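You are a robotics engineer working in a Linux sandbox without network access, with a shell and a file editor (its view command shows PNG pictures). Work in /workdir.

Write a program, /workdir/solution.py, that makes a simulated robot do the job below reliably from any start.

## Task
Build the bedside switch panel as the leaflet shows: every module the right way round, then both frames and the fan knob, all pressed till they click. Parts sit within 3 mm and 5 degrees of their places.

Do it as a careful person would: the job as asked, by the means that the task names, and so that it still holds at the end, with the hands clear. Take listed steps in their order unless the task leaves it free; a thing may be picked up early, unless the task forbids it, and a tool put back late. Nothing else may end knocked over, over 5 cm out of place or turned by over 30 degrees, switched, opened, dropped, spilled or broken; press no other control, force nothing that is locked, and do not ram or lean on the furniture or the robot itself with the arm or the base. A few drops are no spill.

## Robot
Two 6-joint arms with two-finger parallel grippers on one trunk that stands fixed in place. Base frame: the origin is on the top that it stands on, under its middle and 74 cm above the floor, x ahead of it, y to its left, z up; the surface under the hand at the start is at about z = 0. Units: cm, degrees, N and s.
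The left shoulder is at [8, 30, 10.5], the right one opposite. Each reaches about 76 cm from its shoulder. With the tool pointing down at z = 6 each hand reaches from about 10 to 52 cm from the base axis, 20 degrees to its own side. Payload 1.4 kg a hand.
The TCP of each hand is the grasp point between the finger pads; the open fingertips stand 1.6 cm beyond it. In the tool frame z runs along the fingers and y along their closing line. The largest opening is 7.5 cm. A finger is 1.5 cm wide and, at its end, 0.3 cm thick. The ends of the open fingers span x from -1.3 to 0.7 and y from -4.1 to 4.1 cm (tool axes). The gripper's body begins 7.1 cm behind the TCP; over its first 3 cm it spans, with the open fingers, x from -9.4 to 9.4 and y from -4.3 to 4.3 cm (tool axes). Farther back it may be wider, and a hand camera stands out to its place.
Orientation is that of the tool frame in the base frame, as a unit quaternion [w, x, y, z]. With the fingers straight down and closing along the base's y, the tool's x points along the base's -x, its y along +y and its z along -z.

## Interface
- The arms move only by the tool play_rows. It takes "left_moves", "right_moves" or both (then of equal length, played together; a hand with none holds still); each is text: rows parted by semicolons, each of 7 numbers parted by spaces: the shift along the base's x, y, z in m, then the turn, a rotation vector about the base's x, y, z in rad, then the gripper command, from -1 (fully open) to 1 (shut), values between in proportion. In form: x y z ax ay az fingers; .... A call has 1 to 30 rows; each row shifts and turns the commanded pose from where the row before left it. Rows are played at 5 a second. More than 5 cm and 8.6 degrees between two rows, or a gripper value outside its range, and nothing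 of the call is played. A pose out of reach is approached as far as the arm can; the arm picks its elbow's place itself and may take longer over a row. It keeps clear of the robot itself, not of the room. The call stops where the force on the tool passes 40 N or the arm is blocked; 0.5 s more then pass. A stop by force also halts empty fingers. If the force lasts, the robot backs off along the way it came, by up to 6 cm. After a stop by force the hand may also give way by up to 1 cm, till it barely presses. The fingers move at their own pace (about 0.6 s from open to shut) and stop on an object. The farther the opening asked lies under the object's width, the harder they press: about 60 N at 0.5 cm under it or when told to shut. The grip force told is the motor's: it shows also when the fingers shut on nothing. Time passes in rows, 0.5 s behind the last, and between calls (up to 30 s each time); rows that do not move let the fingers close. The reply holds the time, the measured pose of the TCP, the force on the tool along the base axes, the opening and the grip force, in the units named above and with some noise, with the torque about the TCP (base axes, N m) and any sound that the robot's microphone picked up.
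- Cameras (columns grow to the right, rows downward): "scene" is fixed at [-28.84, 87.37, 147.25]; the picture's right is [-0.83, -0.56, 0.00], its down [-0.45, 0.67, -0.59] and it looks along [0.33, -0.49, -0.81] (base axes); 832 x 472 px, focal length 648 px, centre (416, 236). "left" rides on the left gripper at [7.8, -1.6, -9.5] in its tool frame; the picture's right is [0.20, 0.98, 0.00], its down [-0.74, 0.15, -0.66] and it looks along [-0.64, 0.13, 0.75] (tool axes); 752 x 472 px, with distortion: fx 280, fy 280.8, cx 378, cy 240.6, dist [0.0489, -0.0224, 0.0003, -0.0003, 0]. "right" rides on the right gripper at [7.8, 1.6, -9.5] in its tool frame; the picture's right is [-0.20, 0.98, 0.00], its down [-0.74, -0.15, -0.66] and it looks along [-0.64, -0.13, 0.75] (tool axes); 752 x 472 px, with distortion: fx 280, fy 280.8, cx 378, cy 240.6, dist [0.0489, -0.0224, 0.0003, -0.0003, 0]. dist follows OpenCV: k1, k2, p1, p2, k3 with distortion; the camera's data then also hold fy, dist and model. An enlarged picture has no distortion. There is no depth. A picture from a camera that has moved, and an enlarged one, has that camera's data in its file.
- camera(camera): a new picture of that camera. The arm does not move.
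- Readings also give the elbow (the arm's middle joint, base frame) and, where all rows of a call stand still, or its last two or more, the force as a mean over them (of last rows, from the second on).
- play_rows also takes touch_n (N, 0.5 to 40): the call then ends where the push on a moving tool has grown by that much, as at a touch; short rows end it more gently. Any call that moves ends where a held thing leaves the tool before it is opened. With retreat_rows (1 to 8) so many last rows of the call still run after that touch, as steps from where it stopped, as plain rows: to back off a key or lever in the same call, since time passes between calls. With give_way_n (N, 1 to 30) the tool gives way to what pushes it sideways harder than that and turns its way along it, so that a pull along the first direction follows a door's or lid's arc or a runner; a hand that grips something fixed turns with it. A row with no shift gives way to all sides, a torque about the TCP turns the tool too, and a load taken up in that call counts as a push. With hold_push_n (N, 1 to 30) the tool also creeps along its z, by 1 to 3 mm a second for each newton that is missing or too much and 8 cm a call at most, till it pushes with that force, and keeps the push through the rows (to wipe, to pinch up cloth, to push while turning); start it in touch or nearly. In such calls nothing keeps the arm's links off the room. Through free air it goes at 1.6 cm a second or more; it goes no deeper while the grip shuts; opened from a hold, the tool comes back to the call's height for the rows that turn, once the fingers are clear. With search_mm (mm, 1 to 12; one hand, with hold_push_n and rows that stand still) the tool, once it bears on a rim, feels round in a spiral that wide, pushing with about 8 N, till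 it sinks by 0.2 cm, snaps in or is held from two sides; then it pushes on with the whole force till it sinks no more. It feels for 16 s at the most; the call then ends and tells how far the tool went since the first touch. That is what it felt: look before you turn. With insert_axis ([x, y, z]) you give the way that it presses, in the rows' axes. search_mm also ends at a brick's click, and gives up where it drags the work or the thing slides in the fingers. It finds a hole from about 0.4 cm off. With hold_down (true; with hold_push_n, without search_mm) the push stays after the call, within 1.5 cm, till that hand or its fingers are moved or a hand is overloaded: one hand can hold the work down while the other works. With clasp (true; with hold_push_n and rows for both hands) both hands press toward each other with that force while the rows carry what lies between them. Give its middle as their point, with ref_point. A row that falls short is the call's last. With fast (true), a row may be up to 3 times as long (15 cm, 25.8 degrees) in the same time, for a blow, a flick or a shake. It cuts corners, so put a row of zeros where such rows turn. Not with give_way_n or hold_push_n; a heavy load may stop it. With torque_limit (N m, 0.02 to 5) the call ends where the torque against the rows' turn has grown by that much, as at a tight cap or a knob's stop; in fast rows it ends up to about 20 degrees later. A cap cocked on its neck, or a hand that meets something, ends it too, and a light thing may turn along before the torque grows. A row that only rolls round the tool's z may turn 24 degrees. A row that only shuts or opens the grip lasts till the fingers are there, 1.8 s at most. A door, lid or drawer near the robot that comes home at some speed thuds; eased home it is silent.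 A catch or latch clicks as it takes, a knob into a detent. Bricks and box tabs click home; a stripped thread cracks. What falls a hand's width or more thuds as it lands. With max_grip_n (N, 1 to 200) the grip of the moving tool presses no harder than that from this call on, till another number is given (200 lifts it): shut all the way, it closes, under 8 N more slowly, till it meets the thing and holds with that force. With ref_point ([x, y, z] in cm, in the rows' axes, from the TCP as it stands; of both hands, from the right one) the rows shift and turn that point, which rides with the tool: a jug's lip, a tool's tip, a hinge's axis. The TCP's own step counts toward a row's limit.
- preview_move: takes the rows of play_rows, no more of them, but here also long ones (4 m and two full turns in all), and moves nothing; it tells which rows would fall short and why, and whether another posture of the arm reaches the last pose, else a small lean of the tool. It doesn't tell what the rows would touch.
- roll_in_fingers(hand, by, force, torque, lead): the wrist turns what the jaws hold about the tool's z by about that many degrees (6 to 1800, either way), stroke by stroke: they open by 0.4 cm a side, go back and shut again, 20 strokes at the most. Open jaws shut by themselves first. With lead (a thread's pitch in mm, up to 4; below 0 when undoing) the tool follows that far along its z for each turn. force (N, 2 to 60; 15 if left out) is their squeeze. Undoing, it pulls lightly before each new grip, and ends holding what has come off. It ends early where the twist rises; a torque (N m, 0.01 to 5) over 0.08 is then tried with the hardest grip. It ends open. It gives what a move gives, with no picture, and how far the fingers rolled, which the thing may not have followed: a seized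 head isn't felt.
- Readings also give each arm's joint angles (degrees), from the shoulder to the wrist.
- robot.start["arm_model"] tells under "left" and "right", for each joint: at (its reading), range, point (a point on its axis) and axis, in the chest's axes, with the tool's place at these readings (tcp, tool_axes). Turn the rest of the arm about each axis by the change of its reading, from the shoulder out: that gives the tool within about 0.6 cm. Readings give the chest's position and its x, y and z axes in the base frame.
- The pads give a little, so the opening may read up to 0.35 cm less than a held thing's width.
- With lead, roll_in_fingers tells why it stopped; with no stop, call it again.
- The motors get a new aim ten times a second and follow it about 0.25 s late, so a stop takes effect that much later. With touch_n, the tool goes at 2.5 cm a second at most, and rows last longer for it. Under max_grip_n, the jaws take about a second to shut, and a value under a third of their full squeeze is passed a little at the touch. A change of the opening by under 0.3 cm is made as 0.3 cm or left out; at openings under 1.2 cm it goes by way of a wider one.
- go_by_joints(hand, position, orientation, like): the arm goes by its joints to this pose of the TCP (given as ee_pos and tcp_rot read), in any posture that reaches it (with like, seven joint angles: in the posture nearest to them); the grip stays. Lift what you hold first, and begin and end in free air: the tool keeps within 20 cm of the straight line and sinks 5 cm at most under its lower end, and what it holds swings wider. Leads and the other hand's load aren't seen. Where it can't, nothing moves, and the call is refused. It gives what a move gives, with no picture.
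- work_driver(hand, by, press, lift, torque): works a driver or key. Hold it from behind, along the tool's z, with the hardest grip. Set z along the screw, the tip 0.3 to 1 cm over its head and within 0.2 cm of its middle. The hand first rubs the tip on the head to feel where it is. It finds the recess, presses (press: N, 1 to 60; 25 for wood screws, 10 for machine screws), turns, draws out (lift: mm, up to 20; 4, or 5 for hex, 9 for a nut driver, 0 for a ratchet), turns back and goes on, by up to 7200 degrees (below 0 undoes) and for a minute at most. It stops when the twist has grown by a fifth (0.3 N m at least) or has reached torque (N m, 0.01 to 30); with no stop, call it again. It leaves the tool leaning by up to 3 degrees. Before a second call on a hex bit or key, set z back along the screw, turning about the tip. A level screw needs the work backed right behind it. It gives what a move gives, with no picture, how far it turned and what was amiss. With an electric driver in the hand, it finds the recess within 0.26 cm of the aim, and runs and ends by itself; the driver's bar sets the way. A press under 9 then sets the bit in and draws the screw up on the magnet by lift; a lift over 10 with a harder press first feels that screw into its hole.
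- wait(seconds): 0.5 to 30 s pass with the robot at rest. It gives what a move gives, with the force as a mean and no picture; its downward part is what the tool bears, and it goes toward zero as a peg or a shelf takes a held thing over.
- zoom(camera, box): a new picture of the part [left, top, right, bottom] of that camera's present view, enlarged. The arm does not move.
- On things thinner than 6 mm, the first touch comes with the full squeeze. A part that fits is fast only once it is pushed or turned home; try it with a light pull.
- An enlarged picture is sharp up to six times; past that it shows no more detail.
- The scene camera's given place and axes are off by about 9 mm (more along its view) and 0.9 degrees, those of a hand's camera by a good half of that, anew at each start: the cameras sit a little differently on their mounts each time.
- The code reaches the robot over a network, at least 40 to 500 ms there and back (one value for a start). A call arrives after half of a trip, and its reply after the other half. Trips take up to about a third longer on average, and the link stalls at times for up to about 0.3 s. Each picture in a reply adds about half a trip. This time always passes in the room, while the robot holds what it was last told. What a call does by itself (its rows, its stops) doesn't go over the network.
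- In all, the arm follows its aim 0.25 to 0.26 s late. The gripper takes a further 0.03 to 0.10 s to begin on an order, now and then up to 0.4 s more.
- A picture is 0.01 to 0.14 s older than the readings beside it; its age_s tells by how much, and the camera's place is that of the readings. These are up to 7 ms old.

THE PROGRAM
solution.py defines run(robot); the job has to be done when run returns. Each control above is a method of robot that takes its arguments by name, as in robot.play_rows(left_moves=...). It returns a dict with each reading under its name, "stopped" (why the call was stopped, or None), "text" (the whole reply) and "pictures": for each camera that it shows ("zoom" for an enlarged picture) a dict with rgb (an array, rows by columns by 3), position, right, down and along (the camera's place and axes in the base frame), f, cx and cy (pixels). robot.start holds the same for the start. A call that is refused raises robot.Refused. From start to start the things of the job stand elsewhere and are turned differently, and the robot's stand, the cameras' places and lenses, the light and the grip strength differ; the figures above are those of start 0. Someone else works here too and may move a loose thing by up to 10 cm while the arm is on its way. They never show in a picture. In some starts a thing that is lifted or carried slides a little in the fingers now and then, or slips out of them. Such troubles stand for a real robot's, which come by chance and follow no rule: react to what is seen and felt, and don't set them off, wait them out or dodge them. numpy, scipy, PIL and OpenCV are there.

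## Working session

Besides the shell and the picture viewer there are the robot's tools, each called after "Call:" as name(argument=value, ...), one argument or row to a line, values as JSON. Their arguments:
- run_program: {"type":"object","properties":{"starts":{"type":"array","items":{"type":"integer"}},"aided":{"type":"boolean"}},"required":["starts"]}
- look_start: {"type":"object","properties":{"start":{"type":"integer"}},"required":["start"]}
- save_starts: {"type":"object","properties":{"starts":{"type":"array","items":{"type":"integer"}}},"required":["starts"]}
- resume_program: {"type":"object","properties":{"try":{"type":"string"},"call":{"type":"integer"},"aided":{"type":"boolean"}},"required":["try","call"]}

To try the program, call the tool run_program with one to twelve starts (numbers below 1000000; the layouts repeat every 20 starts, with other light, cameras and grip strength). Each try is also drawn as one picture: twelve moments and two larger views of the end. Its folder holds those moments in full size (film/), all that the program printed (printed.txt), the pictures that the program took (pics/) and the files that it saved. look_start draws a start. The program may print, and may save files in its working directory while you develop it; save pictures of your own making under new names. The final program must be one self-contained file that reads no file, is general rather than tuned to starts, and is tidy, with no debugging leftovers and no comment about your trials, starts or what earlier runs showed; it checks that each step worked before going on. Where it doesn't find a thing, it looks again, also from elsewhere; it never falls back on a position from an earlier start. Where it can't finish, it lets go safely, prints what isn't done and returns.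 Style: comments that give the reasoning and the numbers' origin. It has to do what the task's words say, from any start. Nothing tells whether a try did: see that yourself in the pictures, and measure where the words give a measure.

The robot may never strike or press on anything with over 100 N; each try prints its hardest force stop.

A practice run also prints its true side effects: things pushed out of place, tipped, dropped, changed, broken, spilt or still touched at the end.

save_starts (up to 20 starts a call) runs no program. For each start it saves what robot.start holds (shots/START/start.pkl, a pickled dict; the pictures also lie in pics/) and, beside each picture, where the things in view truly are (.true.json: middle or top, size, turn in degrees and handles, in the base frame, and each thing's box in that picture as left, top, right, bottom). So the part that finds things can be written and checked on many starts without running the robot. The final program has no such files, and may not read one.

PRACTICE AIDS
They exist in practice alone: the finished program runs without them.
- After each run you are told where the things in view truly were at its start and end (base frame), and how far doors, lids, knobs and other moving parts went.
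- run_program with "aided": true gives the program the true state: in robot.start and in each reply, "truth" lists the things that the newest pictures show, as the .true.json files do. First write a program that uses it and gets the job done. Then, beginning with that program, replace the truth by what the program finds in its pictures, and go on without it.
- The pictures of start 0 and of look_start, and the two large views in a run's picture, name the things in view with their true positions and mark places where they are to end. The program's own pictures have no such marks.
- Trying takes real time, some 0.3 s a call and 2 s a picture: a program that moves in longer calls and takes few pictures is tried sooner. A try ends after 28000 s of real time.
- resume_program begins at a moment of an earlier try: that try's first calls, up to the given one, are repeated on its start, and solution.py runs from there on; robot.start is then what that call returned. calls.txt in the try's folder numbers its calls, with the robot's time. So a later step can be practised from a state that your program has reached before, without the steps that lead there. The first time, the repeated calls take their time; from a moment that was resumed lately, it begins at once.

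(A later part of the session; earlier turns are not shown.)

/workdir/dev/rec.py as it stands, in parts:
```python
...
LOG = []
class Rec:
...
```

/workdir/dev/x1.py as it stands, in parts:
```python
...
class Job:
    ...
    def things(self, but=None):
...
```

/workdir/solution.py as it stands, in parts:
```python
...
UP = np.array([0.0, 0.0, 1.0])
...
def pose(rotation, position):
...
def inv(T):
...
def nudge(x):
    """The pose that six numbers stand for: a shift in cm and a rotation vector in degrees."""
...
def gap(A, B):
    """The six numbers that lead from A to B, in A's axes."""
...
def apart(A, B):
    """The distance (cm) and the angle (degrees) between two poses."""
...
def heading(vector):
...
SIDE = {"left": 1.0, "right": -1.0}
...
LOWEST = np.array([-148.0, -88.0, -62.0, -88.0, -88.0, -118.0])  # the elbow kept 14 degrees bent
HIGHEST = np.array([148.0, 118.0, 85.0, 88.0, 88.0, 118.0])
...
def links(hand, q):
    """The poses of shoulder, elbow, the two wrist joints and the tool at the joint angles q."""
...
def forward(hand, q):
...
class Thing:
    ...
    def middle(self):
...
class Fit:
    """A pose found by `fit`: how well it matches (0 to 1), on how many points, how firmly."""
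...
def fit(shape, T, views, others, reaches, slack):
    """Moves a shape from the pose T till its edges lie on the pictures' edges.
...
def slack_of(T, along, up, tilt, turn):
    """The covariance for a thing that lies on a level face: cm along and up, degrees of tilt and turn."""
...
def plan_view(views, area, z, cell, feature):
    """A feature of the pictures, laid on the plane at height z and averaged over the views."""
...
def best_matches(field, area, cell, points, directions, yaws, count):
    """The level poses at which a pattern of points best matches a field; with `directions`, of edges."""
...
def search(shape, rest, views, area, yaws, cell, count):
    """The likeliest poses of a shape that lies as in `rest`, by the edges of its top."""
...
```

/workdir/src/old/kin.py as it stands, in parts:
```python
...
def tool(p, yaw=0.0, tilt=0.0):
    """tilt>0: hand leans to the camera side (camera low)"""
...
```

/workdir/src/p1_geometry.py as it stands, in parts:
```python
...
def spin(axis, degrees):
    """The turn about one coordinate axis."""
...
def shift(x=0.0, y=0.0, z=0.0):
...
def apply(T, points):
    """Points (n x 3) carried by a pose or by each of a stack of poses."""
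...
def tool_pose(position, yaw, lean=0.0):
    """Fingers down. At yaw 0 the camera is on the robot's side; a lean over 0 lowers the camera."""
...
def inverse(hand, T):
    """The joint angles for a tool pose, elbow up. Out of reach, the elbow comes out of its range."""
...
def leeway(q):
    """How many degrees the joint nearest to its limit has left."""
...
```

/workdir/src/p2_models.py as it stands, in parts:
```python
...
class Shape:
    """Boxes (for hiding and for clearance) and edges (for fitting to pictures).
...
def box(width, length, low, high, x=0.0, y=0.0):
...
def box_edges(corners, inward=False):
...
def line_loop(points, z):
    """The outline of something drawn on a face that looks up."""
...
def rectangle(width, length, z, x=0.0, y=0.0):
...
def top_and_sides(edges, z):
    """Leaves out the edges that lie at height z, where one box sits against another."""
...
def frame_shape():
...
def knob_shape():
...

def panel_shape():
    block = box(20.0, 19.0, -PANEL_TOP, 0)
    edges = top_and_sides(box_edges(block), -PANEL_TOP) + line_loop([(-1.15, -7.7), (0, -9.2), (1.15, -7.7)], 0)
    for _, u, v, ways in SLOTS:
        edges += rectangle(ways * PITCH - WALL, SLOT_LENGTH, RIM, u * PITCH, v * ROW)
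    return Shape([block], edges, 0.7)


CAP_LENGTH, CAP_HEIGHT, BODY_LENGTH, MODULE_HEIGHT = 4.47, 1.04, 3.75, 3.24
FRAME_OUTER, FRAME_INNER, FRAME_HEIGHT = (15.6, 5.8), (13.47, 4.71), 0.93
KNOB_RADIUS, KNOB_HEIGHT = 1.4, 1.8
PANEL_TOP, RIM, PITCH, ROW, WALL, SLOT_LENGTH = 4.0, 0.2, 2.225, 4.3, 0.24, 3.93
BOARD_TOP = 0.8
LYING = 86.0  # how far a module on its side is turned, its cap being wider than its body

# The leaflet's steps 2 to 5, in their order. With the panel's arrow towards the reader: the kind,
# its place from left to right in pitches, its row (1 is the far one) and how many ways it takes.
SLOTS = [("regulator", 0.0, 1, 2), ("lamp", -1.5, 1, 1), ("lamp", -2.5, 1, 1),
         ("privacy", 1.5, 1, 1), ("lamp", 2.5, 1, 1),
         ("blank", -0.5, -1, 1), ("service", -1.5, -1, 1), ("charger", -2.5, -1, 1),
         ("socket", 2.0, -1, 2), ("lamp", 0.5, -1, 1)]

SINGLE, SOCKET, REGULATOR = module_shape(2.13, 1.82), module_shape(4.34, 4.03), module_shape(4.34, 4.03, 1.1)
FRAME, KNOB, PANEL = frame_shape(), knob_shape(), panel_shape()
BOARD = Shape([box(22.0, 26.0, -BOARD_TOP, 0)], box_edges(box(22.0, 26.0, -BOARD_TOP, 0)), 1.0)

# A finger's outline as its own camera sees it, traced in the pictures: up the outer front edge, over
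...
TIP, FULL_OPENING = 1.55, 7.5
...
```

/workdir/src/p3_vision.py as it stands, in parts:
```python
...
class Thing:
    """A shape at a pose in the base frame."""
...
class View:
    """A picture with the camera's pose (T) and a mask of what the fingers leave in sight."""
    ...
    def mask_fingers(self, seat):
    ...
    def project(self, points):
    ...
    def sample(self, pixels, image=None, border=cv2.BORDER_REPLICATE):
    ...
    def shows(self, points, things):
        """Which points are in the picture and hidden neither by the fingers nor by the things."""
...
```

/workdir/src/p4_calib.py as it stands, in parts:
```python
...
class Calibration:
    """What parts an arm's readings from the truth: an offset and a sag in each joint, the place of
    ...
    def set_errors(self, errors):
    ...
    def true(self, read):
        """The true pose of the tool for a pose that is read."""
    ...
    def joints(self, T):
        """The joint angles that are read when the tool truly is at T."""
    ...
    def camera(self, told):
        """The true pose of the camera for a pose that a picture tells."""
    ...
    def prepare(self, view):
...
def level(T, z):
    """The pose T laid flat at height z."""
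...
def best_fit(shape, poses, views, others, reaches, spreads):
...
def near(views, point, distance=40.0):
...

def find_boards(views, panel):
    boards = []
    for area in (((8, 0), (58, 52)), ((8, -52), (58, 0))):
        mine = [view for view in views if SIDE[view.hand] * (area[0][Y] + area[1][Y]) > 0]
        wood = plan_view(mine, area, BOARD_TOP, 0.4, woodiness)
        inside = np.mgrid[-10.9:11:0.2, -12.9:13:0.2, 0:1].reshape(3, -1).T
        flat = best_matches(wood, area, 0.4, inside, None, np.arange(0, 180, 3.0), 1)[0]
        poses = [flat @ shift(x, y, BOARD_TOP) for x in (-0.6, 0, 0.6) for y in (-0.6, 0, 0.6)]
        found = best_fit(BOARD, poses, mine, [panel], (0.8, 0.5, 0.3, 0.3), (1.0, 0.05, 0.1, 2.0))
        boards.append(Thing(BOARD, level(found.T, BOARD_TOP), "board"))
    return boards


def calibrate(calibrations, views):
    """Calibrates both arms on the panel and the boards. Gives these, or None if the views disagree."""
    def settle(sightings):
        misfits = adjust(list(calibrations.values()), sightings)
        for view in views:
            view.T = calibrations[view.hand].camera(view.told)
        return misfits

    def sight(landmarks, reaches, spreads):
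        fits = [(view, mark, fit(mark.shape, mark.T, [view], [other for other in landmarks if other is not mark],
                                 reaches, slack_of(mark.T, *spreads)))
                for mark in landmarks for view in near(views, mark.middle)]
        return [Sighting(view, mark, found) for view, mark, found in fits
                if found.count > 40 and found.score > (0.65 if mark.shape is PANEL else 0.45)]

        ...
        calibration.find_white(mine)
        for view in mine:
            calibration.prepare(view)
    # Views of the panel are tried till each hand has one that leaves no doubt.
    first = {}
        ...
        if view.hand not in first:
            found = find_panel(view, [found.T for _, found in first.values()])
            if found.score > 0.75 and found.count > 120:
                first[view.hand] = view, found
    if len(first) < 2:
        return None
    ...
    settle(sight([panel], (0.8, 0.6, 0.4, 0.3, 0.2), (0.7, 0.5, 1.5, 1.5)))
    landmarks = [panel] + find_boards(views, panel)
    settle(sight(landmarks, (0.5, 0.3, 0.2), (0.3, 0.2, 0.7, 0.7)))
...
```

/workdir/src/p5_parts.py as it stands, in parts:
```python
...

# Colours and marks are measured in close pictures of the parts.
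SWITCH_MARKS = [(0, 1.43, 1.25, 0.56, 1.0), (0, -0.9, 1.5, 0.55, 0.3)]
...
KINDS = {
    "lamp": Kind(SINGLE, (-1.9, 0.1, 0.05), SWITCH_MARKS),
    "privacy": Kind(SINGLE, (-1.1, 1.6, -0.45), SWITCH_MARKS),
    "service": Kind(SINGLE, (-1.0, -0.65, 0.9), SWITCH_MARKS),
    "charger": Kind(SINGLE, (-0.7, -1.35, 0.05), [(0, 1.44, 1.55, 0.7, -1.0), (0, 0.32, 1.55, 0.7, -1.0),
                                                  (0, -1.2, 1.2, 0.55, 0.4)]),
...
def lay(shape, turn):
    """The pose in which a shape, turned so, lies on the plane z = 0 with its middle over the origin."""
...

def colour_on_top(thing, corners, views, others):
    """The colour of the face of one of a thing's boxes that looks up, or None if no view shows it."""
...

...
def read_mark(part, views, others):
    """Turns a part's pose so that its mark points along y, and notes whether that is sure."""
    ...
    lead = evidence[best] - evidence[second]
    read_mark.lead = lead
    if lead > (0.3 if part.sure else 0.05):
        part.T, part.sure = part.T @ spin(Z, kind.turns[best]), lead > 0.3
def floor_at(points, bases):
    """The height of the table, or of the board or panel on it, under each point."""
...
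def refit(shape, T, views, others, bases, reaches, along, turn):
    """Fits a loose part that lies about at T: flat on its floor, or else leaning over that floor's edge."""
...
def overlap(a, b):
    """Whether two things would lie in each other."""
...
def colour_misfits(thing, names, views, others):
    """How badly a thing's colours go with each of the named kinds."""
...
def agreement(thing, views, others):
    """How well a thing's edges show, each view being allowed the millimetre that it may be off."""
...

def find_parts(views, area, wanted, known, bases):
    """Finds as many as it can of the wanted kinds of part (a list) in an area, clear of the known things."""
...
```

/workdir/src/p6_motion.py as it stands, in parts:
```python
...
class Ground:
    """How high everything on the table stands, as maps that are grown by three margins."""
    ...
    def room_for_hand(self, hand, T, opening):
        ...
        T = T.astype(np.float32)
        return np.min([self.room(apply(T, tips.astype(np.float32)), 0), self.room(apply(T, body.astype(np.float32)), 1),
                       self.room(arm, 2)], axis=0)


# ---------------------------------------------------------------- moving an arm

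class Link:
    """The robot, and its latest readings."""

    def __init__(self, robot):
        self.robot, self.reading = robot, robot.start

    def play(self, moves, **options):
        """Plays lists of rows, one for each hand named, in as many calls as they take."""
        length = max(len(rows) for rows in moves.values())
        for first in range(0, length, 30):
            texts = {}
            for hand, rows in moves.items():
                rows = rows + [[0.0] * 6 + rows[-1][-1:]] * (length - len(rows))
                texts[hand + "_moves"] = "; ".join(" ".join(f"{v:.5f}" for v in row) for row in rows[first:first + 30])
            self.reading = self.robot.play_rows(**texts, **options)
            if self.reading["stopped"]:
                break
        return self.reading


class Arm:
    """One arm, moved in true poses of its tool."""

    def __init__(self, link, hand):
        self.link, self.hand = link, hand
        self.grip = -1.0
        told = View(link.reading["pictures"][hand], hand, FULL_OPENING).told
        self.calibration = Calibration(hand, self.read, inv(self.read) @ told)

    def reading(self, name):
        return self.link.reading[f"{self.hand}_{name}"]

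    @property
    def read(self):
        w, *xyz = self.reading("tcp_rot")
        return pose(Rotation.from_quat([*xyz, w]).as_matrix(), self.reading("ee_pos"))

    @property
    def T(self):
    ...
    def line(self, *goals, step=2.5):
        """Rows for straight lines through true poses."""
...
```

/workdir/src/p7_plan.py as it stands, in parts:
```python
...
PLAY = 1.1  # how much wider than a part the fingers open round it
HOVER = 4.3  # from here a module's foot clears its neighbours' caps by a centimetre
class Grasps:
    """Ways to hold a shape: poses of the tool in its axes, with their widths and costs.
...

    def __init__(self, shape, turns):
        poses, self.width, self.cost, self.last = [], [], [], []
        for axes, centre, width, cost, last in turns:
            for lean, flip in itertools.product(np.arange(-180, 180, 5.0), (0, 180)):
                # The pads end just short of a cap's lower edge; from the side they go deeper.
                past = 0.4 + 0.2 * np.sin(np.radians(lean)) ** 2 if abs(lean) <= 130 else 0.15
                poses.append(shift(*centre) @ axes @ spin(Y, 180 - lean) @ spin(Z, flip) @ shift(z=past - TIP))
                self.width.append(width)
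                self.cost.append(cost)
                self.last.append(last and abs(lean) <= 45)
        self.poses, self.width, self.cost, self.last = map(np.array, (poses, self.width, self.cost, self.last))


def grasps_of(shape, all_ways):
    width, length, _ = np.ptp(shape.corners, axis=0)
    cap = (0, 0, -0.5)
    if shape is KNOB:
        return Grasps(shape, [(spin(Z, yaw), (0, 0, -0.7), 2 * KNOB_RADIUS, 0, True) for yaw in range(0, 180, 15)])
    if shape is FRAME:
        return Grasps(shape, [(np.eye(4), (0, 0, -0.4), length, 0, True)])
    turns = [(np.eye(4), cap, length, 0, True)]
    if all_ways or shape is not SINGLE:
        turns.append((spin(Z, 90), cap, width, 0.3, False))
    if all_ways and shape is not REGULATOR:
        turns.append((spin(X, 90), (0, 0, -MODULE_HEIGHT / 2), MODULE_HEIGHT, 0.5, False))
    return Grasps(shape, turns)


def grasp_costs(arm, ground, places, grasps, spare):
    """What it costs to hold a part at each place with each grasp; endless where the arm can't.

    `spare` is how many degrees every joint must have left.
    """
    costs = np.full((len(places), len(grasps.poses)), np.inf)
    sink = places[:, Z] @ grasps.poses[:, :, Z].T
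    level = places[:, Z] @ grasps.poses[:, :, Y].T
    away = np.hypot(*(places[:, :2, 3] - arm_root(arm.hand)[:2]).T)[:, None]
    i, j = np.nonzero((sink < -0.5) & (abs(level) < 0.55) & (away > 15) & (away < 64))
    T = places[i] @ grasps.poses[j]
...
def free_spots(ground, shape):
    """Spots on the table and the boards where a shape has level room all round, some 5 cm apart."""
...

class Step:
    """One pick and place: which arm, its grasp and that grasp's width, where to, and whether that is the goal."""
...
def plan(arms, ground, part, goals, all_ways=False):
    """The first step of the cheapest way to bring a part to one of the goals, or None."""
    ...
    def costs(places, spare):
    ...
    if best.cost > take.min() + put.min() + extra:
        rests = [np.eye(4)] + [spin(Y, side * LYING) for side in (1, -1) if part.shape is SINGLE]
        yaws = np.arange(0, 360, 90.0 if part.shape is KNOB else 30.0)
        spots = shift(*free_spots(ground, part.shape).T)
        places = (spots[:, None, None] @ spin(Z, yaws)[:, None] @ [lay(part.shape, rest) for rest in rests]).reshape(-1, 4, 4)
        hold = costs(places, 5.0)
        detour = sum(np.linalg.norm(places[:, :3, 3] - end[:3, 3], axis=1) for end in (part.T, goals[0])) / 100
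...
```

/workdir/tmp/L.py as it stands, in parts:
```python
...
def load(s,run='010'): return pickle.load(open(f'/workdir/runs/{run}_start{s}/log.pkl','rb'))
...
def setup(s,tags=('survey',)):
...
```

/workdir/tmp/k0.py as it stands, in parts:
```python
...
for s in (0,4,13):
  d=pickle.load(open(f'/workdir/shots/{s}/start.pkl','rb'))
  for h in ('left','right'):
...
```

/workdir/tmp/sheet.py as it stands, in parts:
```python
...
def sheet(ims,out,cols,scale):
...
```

View /workdir/tmp/a.png

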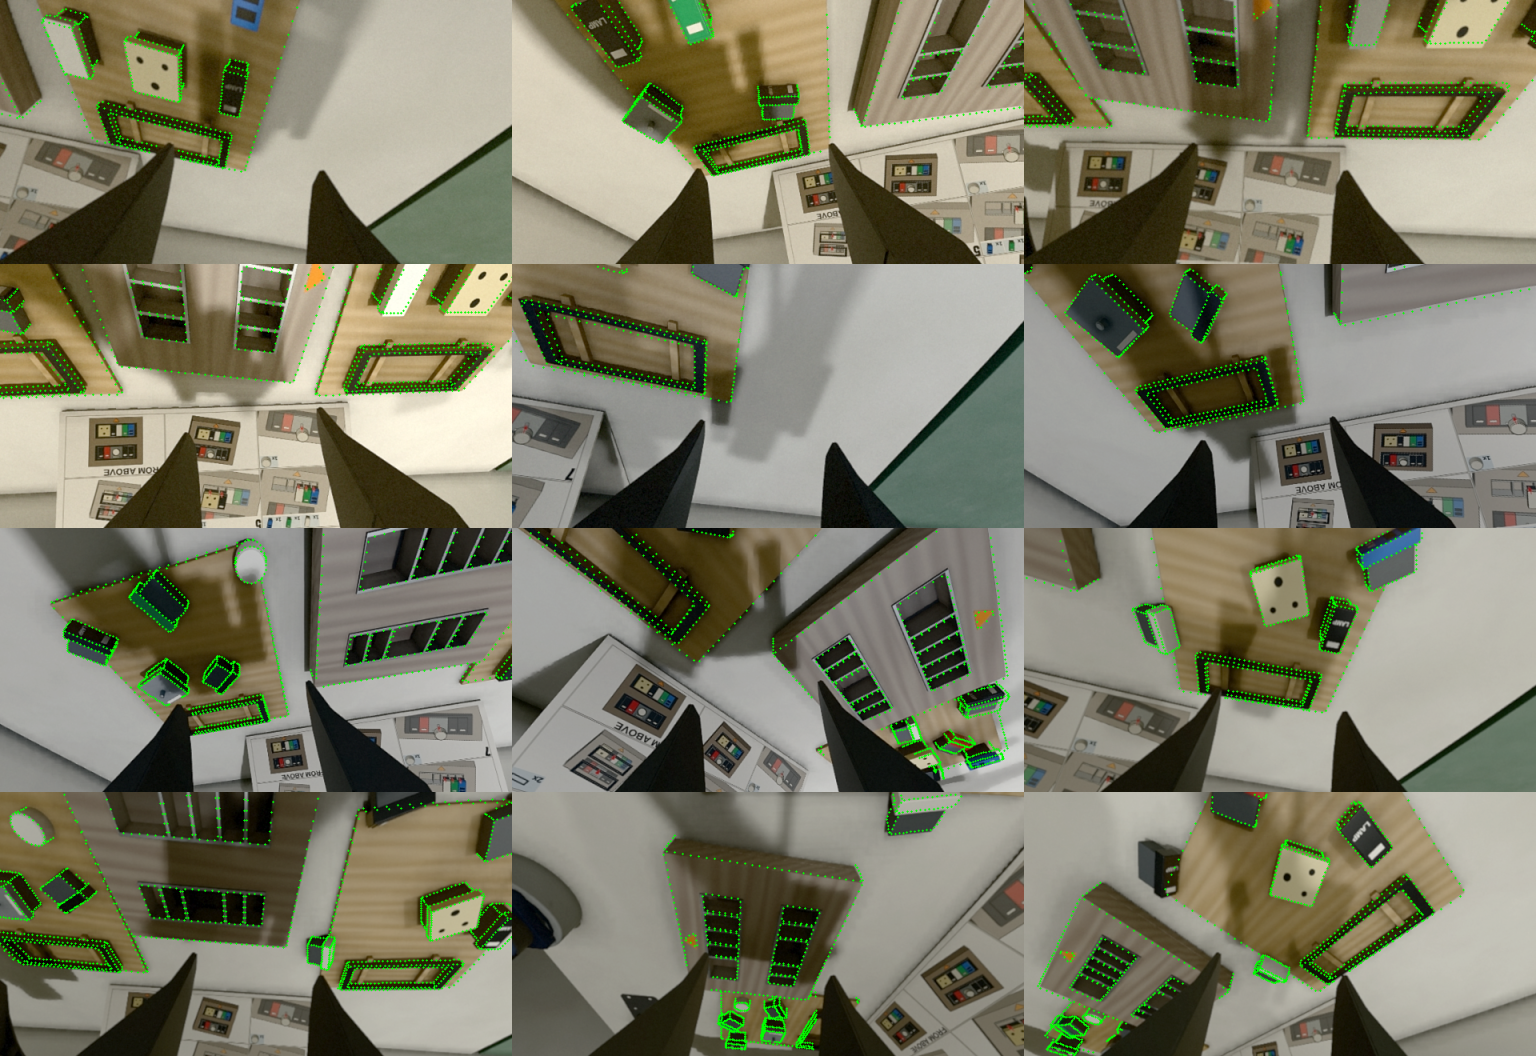

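```bash
cd /workdir && export OMP_NUM_THREADS=1 && cat > tmp/t21.py <<'EOF'
exec(open('/workdir/tmp/L.py').read())
V,cal,M=setup(0);v=V[0];seat=cal['left'].told_seat;v.clear=np.pad(np.ones((466,746),'u1'),3);v.mask_fingers(seat)
gr=Ground([Thing(BOARD,shift(24,y,.8)) for y in (20,-16)]+[Thing(Shape([box(36,90,-7,0)],box_edges(box(1,1,0,1)),1),shift(30,0,7))])
g=np.mgrid[6:51:1.5,0:50:1.5].reshape(2,-1).T;g=g[np.hypot(g[:,0]-6,g[:,1]-30)>7.5];g=g[np.hypot(*g.T)>8];pts=np.c_[g,0*g[:,0]+3]
wt=np.where((g[:,0]>11)&(g[:,1]<45),1,.4)
pans=[np.array([x,y,4.]) for x in (24,30,36) for y in (-9,0,9)];pp=np.mgrid[-8:8.1:2,-8:8.1:2,0:1].reshape(3,-1).T
C=[]
for x,y,yaw in itertools.product(range(12,36,2),range(2,42,3),range(-120,121,15)):
    for lean in (0,5,10,15):
        T=tool_pose((x,y,17),yaw,lean);q=inverse('left',T)
        if leeway(q)>4 and gr.room_for_hand('left',T[None],7.5)[0]>3:
            v.T=T@seat;ray=v.T[:3,3]-pts;d=np.linalg.norm(ray,axis=1)
            w=np.minimum(1,20*ray[:,2]/d**2)*v.shows(pts,[])*(d<36)
            pv=np.array([v.shows(p+pp,[]).mean()*(np.linalg.norm(v.T[:3,3]-p)<36) for p in pans])
            C.append(((x,y,yaw,lean),w,np.clip((pv-.5)/.3,0,1),q));break
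print(len(C));W=np.array([c[1] for c in C]);PV=np.array([c[2] for c in C])
def val(w,p): return (wt*-np.exp(-w/.9)).mean(-1)-.25*np.exp(-p/2.5).mean(-1)
for N in (9,10):
    S=[]
    for it in range(N*4):
        if len(S)==N: S.pop(0)
        S.append(val(W[S].sum(0)+W,PV[S].sum(0)+PV).argmax())
    S.sort(key=lambda i:C[i][0][2])
    print(N,[C[i][0] for i in S],PV[S].sum(0).round(1),np.percentile(W[S].sum(0)[wt==1],[1,5,20,50]).round(1))
    print(np.array([C[i][3] for i in S]).round())
w=W[S].sum(0);m=np.full((30,34),' ')
for (x,y),a in zip(g,w): m[int((x-6)/1.5),int(y/1.5)]=str(min(9,int(a*2)))
print('\n'.join(''.join(r) for r in m[::2]))
EOF
python3 tmp/t21.py
```

```text
1335
9 [(30, 8, -105, 10), (26, 8, -90, 5), (30, 32, -60, 5), (34, 23, -45, 5), (34, 11, -45, 10), (18, 14, -15, 5), (22, 11, 15, 5), (28, 32, 45, 5), (28, 38, 60, 5)] [3.9 5.3 4.9 3.6 5.6 5.5 3.  4.  5.7] [0.8 1.1 1.5 2. ]
[[-45.  13. -11.  83.  -9.  60.]
 [-51.  10.  -8.  83.  -3.  39.]
 [ -1.  -4.   7.  84.  -4.  59.]
 [-17.   9.  -6.  83.  -2.  28.]
 [-35.  16. -15.  79.  -2.  10.]
 [-48. -11.  13.  83.   3. -33.]
 [-44.  -2.   6.  84.   4. -59.]
 [ 10.  -6.  10.  83.   3. -35.]
 [ 24.  -4.   7.  82.   3. -36.]]
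10 [(30, 8, -105, 10), (26, 8, -90, 5), (30, 26, -75, 5), (28, 8, -75, 5), (30, 32, -60, 5), (34, 11, -45, 10), (18, 11, 0, 5), (20, 23, 0, 10), (28, 32, 45, 5), (30, 38, 75, 5)] [4.6 5.1 5.4 4.9 6.  6.3 3.  4.3 6.4] [0.8 1.2 1.6 2.2]
[[-45.  13. -11.  83.  -9.  60.]
 [-51.  10.  -8.  83.  -3.  39.]
 [-15.  -3.   7.  84.  -4.  59.]
 [-47.  14. -12.  84.  -2.  27.]
 [ -1.  -4.   7.  84.  -4.  59.]
 [-35.  16. -15.  79.  -2.  10.]
 [-52.  -7.  10.  84.   4. -52.]
 [-24. -23.  22.  83.   4. -24.]
 [ 10.  -6.  10.  83.   3. -35.]
 [ 24.  -0.   4.  83.   4. -51.]]
    11100010000           11110000
2222111201011110         111111110
22233224333333332       2333222111
4445554454333335532222344333322221
4445567675444555553323444333322221
6556677875444455555355543333332221
6677666795444444455655653333332211
6676788676444434466665555533322110
5656788997633333566555755553322110
4445678888755334445555644443322111
4445567786655555444446653333333111
3444444564555655544335534333331110
2234444454453454444445433443222100
3333333443333344432234333333111111
1233333332334333222234432222111111
```

```bash
cd /workdir && export OMP_NUM_THREADS=1 && cat > tmp/t22.py <<'EOF'
exec(open('/workdir/tmp/L.py').read())
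import json
ims=[]
for s in range(0,20,2):
    st=pickle.load(open(f'shots/{s}/start.pkl','rb'));v=View(st['pictures']['scene'],'left',0)
    g=np.mgrid[85:-20:-.4,85:-95:-.4];pts=np.stack([g[0],g[1],0*g[0]],-1)
    im=v.sample(v.project(pts),v.rgb);im=(255*(im/255.)**.7).astype('u1')
    for y in (50,0,-50): cv2.line(im,(int((85-y)/.4),0),(int((85-y)/.4),300),(255,0,0),1)
    for x in (0,50): cv2.line(im,(0,int((85-x)/.4)),(500,int((85-x)/.4)),(255,0,0),1)
    B=[t['centre'][:2] for t in json.load(open(f'shots/{s}/pics/000_scene.true.json'))['things'] if 'board' in t['name']]
    cv2.putText(im,f'{s} {B}',(3,15),0,.45,(255,255,0),1);ims.append(im)
sheet(ims[:9],'tmp/a.png',3,1)
EOF
python3 tmp/t22.py
```

```text
(no output)
```

View /workdir/tmp/a.png

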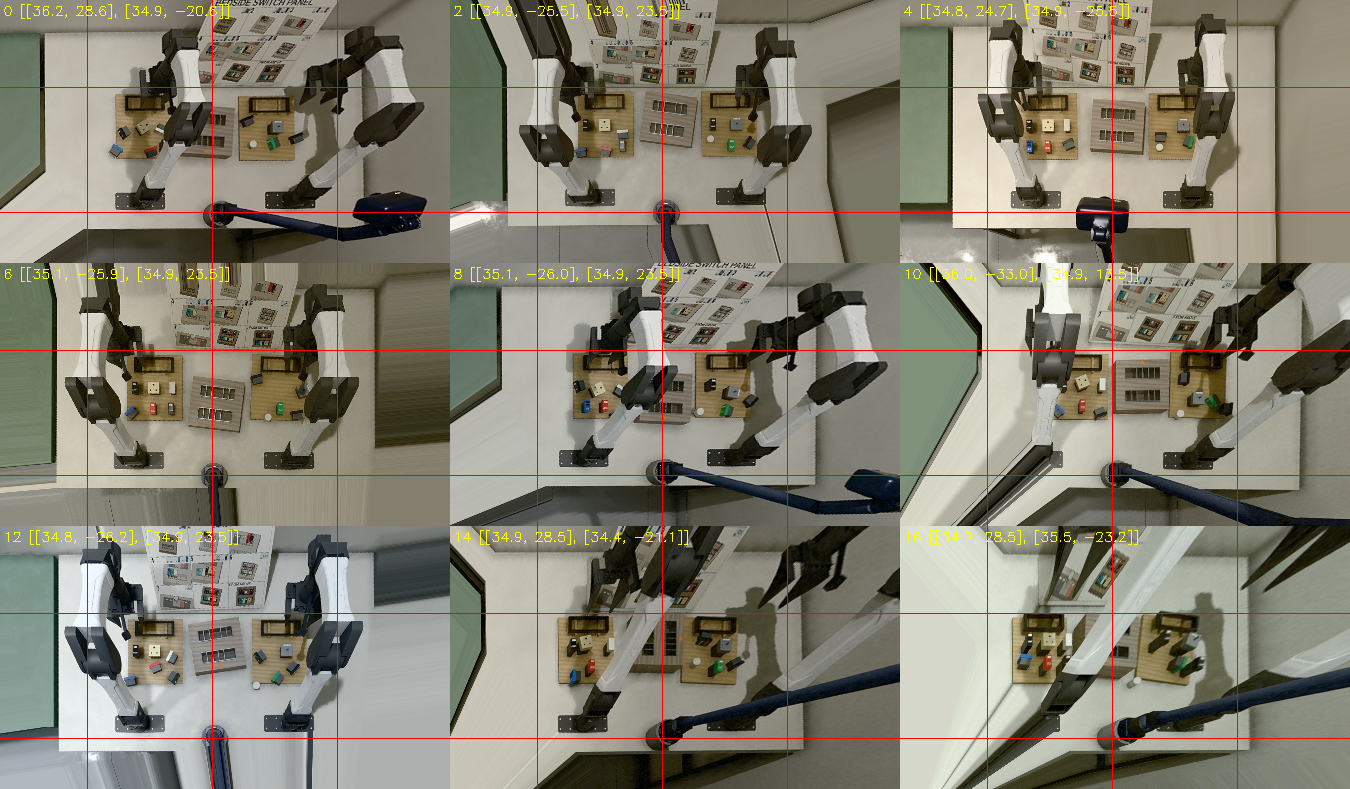

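```bash
cd /workdir && export OMP_NUM_THREADS=1 && cat > tmp/t23.py <<'EOF'
exec(open('/workdir/tmp/L.py').read())
ims=[]
for s in (0,13,17):
    V,cal,M=setup(s)
    for b in M[1:]:
        T=b.T if b.T[0,1]>0 else b.T@spin(Z,180)
        g=np.mgrid[14:2:-.04,-11:11:.04];pts=apply(T,np.stack([g[1],g[0],0*g[0]+.8],-1).reshape(-1,3)).reshape(*g[0].shape,3)
        c=pts.mean((0,1));v=min([v for v in V if v.shows(c[None],[])[0]],key=lambda v:np.linalg.norm(v.T[:3,3]-c))
        im=v.sample(v.project(pts),v.rgb);im=(255*(im/255.)**.7).astype('u1')
        for x in range(-8,9,4): cv2.line(im,(int((x+11)/.04),0),(int((x+11)/.04),20),(255,0,0),1)
        for y in range(4,14,2): cv2.line(im,(0,int((14-y)/.04)),(20,int((14-y)/.04)),(255,0,0),1)
        ims.append(im)
sheet(ims,'tmp/a.png',3,.8)
EOF
python3 tmp/t23.py
```

```text
(no output)
```

View /workdir/tmp/a.png

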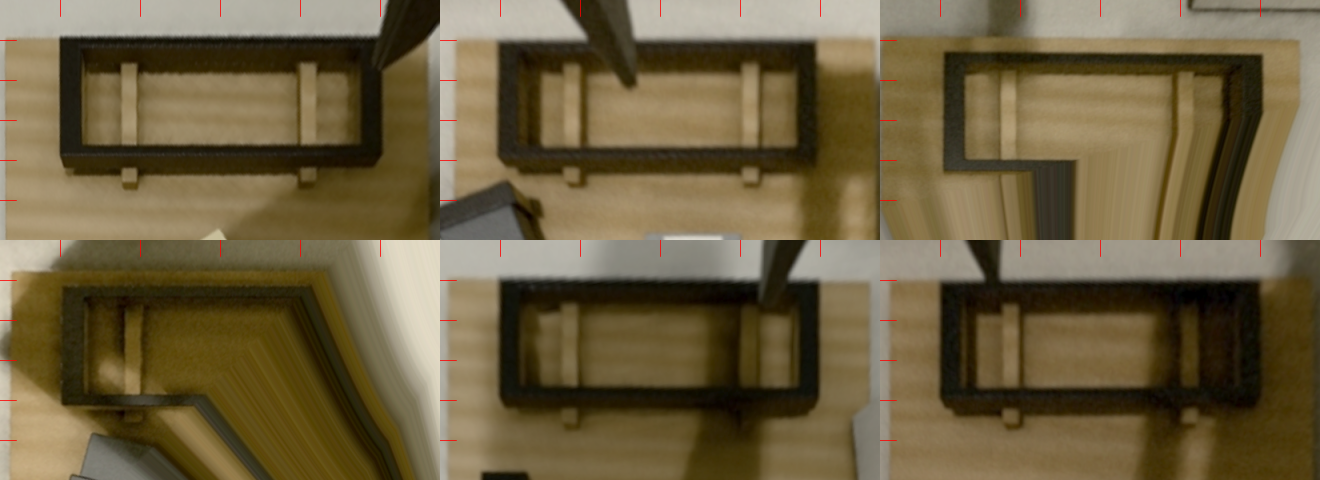

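```bash
cd /workdir && export OMP_NUM_THREADS=1 && python3 - <<'EOF'
import re
def sub(f,a,b,n=1):
    s=open(f).read();assert a in s,(f,a);open(f,'w').write(s.replace(a,b) if n==0 else s.replace(a,b,n))
# ---- models
f='src/p2_models.py'
sub(f,'''def panel_shape():
    block = box(20.0, 19.0, -PANEL_TOP, 0)
    edges = top_and_sides(box_edges(block), -PANEL_TOP) + line_loop([(-1.15, -7.7), (0, -9.2), (1.15, -7.7)], 0)
    for _, u, v, ways in SLOTS:
        edges += rectangle(ways * PITCH - WALL, SLOT_LENGTH, RIM, u * PITCH, v * ROW)
    return Shape([block], edges, 0.7)
''','''def panel_shape(fitted=()):
    """The panel with its arrow and slots, and with the parts (shape and seat) that are in it so far."""
    boxes = [box(20.0, 19.0, -PANEL_TOP, 0)]
    edges = top_and_sides(box_edges(boxes[0]), -PANEL_TOP) + line_loop([(-1.15, -7.7), (0, -9.2), (1.15, -7.7)], 0)
    for _, u, v, ways in SLOTS:
        edges += rectangle(ways * PITCH - WALL, SLOT_LENGTH, RIM, u * PITCH, v * ROW)
    for shape, seat in fitted:
        boxes += list(shape.boxes + seat[:3, 3])
        edges += [edge + np.outer([1, 1, 0, 0], seat[:3, 3]) for edge in shape.edges if not edge[:2, Z].any()]
    return Shape(boxes, edges, 0.5)


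def board_shape():
    """A board with the two rests of its frame; its y points away from the robot."""
    plate = box(22.0, 26.0, -BOARD_TOP, 0)
    return Shape([plate] + [box(0.8, 7.2, 0, REST_TOP - BOARD_TOP, x, 8.5) for x in (-4.5, 4.5)], box_edges(plate), 1.0)
''')
sub(f,"BOARD_TOP = 0.8\n","BOARD_TOP, REST_TOP = 0.8, 1.6\n")
sub(f,'''FRAME, KNOB, PANEL = frame_shape(), knob_shape(), panel_shape()
BOARD = Shape([box(22.0, 26.0, -BOARD_TOP, 0)], box_edges(box(22.0, 26.0, -BOARD_TOP, 0)), 1.0)
''','''FRAME, KNOB, PANEL, BOARD = frame_shape(), knob_shape(), panel_shape(), board_shape()
''')
sub(f,'''# its place from left to right in pitches, its row (1 is the far one) and how many ways it takes.
''','''# its place from left to right in pitches, its row (1 is the far one) and how many ways it takes.
# Within a step they are taken so that none has to go in between two others.
''')
sub(f,'''("socket", 2.0, -1, 2), ("lamp", 0.5, -1, 1)]''','''("lamp", 0.5, -1, 1), ("socket", 2.0, -1, 2)]''')
# ---- calibration
f='src/p4_calib.py'
s=open(f).read();a=s.index('def find_boards');b=s.index('def calibrate')
s=s[:a]+'''def find_board(views, hand, panel):
    """The board on one hand's side: roughly by its wood, then by its edges."""
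    area = ((8, 0), (58, 52)) if hand == "left" else ((8, -52), (58, 0))
    mine = [view for view in views if view.hand == hand]
    wood = plan_view(mine, area, BOARD_TOP, 0.4, woodiness)
    inside = np.mgrid[-10.9:11:0.2, -12.9:13:0.2, 0:1].reshape(3, -1).T
    flat = best_matches(wood, area, 0.4, inside, None, np.arange(-180, 0, 3.0), 1)[0]
    poses = [flat @ shift(x, y, BOARD_TOP) for x in (-0.6, 0, 0.6) for y in (-0.6, 0, 0.6)]
    found = best_fit(BOARD, poses, mine, [panel], (0.8, 0.5, 0.3, 0.3), (1.0, 0.05, 0.1, 2.0))
    return Thing(BOARD, level(found.T, BOARD_TOP), "board")


'''+s[b:]
s=s.replace("landmarks = [panel] + find_boards(views, panel)","landmarks = [panel] + [find_board(views, hand, panel) for hand in SIDE]")
s=s.replace("found.count > 120:","found.count > 170:").replace("if found.count > 40 and found.score","if found.count > 45 and found.score")
open(f,'w').write(s)
# ---- parts
f='src/p5_parts.py'
s=open(f).read();s=s[:s.index('def find_parts')]
s+='''def find_parts(views, area, wanted, known, bases, fallen):
    """Finds as many as it can of the wanted kinds of part (a list) in an area, clear of the known things.

    With `fallen` it also tries the ways and places in which only a part that fell would lie.
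    """
    options = []
    for shape in (FRAME, SOCKET, SINGLE, KNOB):
        names = sorted({name for name in wanted if np.array_equal(KINDS[name].shape.boxes[0], shape.boxes[0])})
        floors = [REST_TOP] * (shape is FRAME) + [0, BOARD_TOP] * (fallen or shape is not FRAME) + [PANEL_TOP] * fallen
        for turn, floor in itertools.product(ways_to_lie(shape, fallen) if names else (), floors):
            span = 360 if abs(turn[Z, Z]) < 0.5 else {SOCKET: 90, KNOB: 1}.get(shape, 180)
            yaws = np.arange(0, span, 15 / shape.radius)  # steps that move its corners by a quarter of a cm
            tries = 6 + 3 * sum(map(wanted.count, names))
            for T in search(shape, shift(z=floor) @ lay(shape, turn), views, area, yaws, 0.15, 150):
                thing = Thing(shape, T)
                close = near(views, thing.middle, 36)
                if (not close or floor not in (REST_TOP, *floor_at(apply(T, shape.corners), bases))
                        or any(overlap(thing, other) for other in known)
                        or colour_misfits(thing, names, close, known).min() > 7):
                    continue
                thing.T = refit(shape, T, close, known, bases, (0.5, 0.3, 0.2), 0.3, 4).T
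                score = agreement(thing, close, known)
                options += [(score - 0.04 * misfit, Thing(KINDS[name].shape, thing.T, name))
                            for name, misfit in zip(names, colour_misfits(thing, names, close, known))]
                tries -= 1
                if not tries:
                    break
    parts, wanted = [], list(wanted)
    for merit, part in sorted(options, key=lambda option: -option[0]):
        # Parts reach 0.45 to 0.75; grain, shadows and other things' edges about 0.25.
        if merit > 0.3 and part.kind in wanted and not any(overlap(part, other) for other in parts):
            wanted.remove(part.kind)
            part.merit = merit
            parts.append(part)
    for part in parts:
        read_mark(part, near(views, part.middle, 36), [other for other in parts + known if other is not part])
    return parts
'''
s=s.replace('''def colour_on_top''','''def ways_to_lie(shape, fallen):
    """The turns in which a shape lies still, but for half turns about its own z."""
    if shape is FRAME:
        return [np.eye(4)]
    if shape is KNOB:
        return [np.eye(4)] + [spin(Y, 90)] * fallen
    on_side = [spin(Y, LYING)] * (fallen or shape is SINGLE)
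    return [np.eye(4)] + on_side + [spin(X, ON_END), spin(Y, 180)] * fallen


def colour_on_top''')
s=s.replace("    read_mark.lead = lead\n","")
open(f,'w').write(s)
sub('src/p2_models.py',"LYING = 86.0  # how far a module on its side is turned, its cap being wider than its body","LYING, ON_END = 86.0, 81.0  # how far a module on its side or end is turned, its cap being wider than its body")
# ---- motion
f='src/p6_motion.py'
s=open(f).read();s=s[:s.index('# ---------------------------------------------------------------- moving an arm')]
s=s.replace('''        return np.min([self.room(apply(T, tips.astype(np.float32)), 0), self.room(apply(T, body.astype(np.float32)), 1),
                       self.room(arm, 2)], axis=0)''','''        tips, body = apply(T, tips.astype(np.float32)), apply(T, body.astype(np.float32))
        across = (body[..., Y] * SIDE[hand]).min(-1) + 25  # beyond that the other arm waits
        return np.min([self.room(tips, 0), self.room(body, 1), self.room(arm, 2), across], axis=0)''')
s+='''# ---------------------------------------------------------------- moving an arm

class Link:
    """The robot, its latest readings, and the sounds heard so far."""

    def __init__(self, robot):
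        self.robot, self.reading, self.sounds = robot, robot.start, ""

    def play(self, hand, rows, **options):
        """Plays rows in as many calls as they take. Tells why it was stopped, if it was."""
        for first in range(0, len(rows), 30):
            text = "; ".join(" ".join(f"{value:.5f}" for value in row) for row in rows[first:first + 30])
            self.reading = self.robot.play_rows(**{hand + "_moves": text}, **options)
            self.sounds += str(self.reading.get("heard") or "")
            if self.reading["stopped"]:
                break
        return self.reading["stopped"]

    def latched(self):
        """Whether a latch took since the sounds were last cleared, and has not let go again."""
        return max(self.sounds.rfind("snap"), self.sounds.rfind("click")) > self.sounds.rfind("pop")


class Arm:
    """One arm, moved in true poses of its tool."""

    TOUCH = 10  # N; the joints' friction alone changes the force read by up to about 8

    def __init__(self, link, hand):
        self.link, self.hand = link, hand
        self.grip = -1.0
        self.part, self.hold, self.width = None, None, None  # what it holds, its pose from the tool, its width
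        told = View(link.reading["pictures"][hand], hand, FULL_OPENING).told
        self.calibration = Calibration(hand, self.read, inv(self.read) @ told)

    def reading(self, name):
        return self.link.reading[f"{self.hand}_{name}"]

    @property
    def read(self):
        w, *xyz = self.reading("tcp_rot")
        return pose(Rotation.from_quat([*xyz, w]).as_matrix(), self.reading("ee_pos"))

    @property
    def T(self):
        return self.calibration.true(self.read)

    @property
    def opening(self):
        return self.reading("grip_width")

    @property
    def holds(self):
        """Whether the fingers are as far apart as the part is wide; the pads give up to 0.35 cm."""
        return self.part is not None and -0.45 < self.opening - self.width < 0.3

    def set_opening(self, opening):
        """From the next rows on; 0 shuts the fingers with their whole force."""
        self.grip = 1 - 2 * min(opening, FULL_OPENING) / FULL_OPENING

    def rows(self, stops, step=4.5):
        """Rows that lead by the joints from where the arm is through the stops (joint angles).

        They count from the reading, so whatever the arm trails its aim by stays as it is.
        """
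        stops = np.array([inverse(self.hand, self.read), *stops])
        fine = np.concatenate([np.linspace(a, b, int(4 * abs(b - a).max()) + 2) for a, b in zip(stops, stops[1:])])
        distance, angle = apart(forward(self.hand, fine[:-1]), forward(self.hand, fine[1:]))
        progress = np.r_[0, np.cumsum(np.maximum(distance / step, angle / 8.0))]  # under 8.6 degrees a row
        marks = np.linspace(0, progress[-1], int(progress[-1]) + 2)
        poses = forward(self.hand, np.stack([np.interp(marks, progress, joint) for joint in fine.T], -1))
        turns = Rotation.from_matrix(poses[1:, :3, :3] @ np.swapaxes(poses[:-1, :3, :3], 1, 2)).as_rotvec()
        return [[*(way / 100), *turn, self.grip] for way, turn in zip(np.diff(poses[:, :3, 3], axis=0), turns)]

    def still(self, count):
        return [[0.0] * 6 + [self.grip]] * count

    def play(self, rows, **options):
        return self.link.play(self.hand, rows, **options)

    def line(self, *goals, step=2.5):
        """Rows for straight lines through true poses."""
        stops = []
        for A, B in zip((self.T, *goals), goals):
            way = gap(A, B)
            stops += [A @ nudge(way * part) for part in np.linspace(0, 1, int(np.linalg.norm(way[:3])) + 2)[1:]]
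        return self.rows(np.clip(self.calibration.joints(np.array(stops)), LOWEST, HIGHEST), step)

    def route(self, goal, ground):
        """Stops that lead to a true pose clear of the ground, the shoulder lifting the hand over things."""
        ends = self.calibration.joints(np.array([self.T, goal]))
        opening = max(self.opening, FULL_OPENING * (1 - self.grip) / 2)
        best = -np.inf, None
        for lifts in sorted(itertools.product((0, 3, 6, 10, 15, 22), repeat=2), key=sum):
            lifted = ends - np.outer(lifts, np.eye(6)[1])
            T = self.calibration.true(forward(self.hand, np.linspace(*lifted, 30)))
            room = ground.room_for_hand(self.hand, T, opening).min()
            if self.part:
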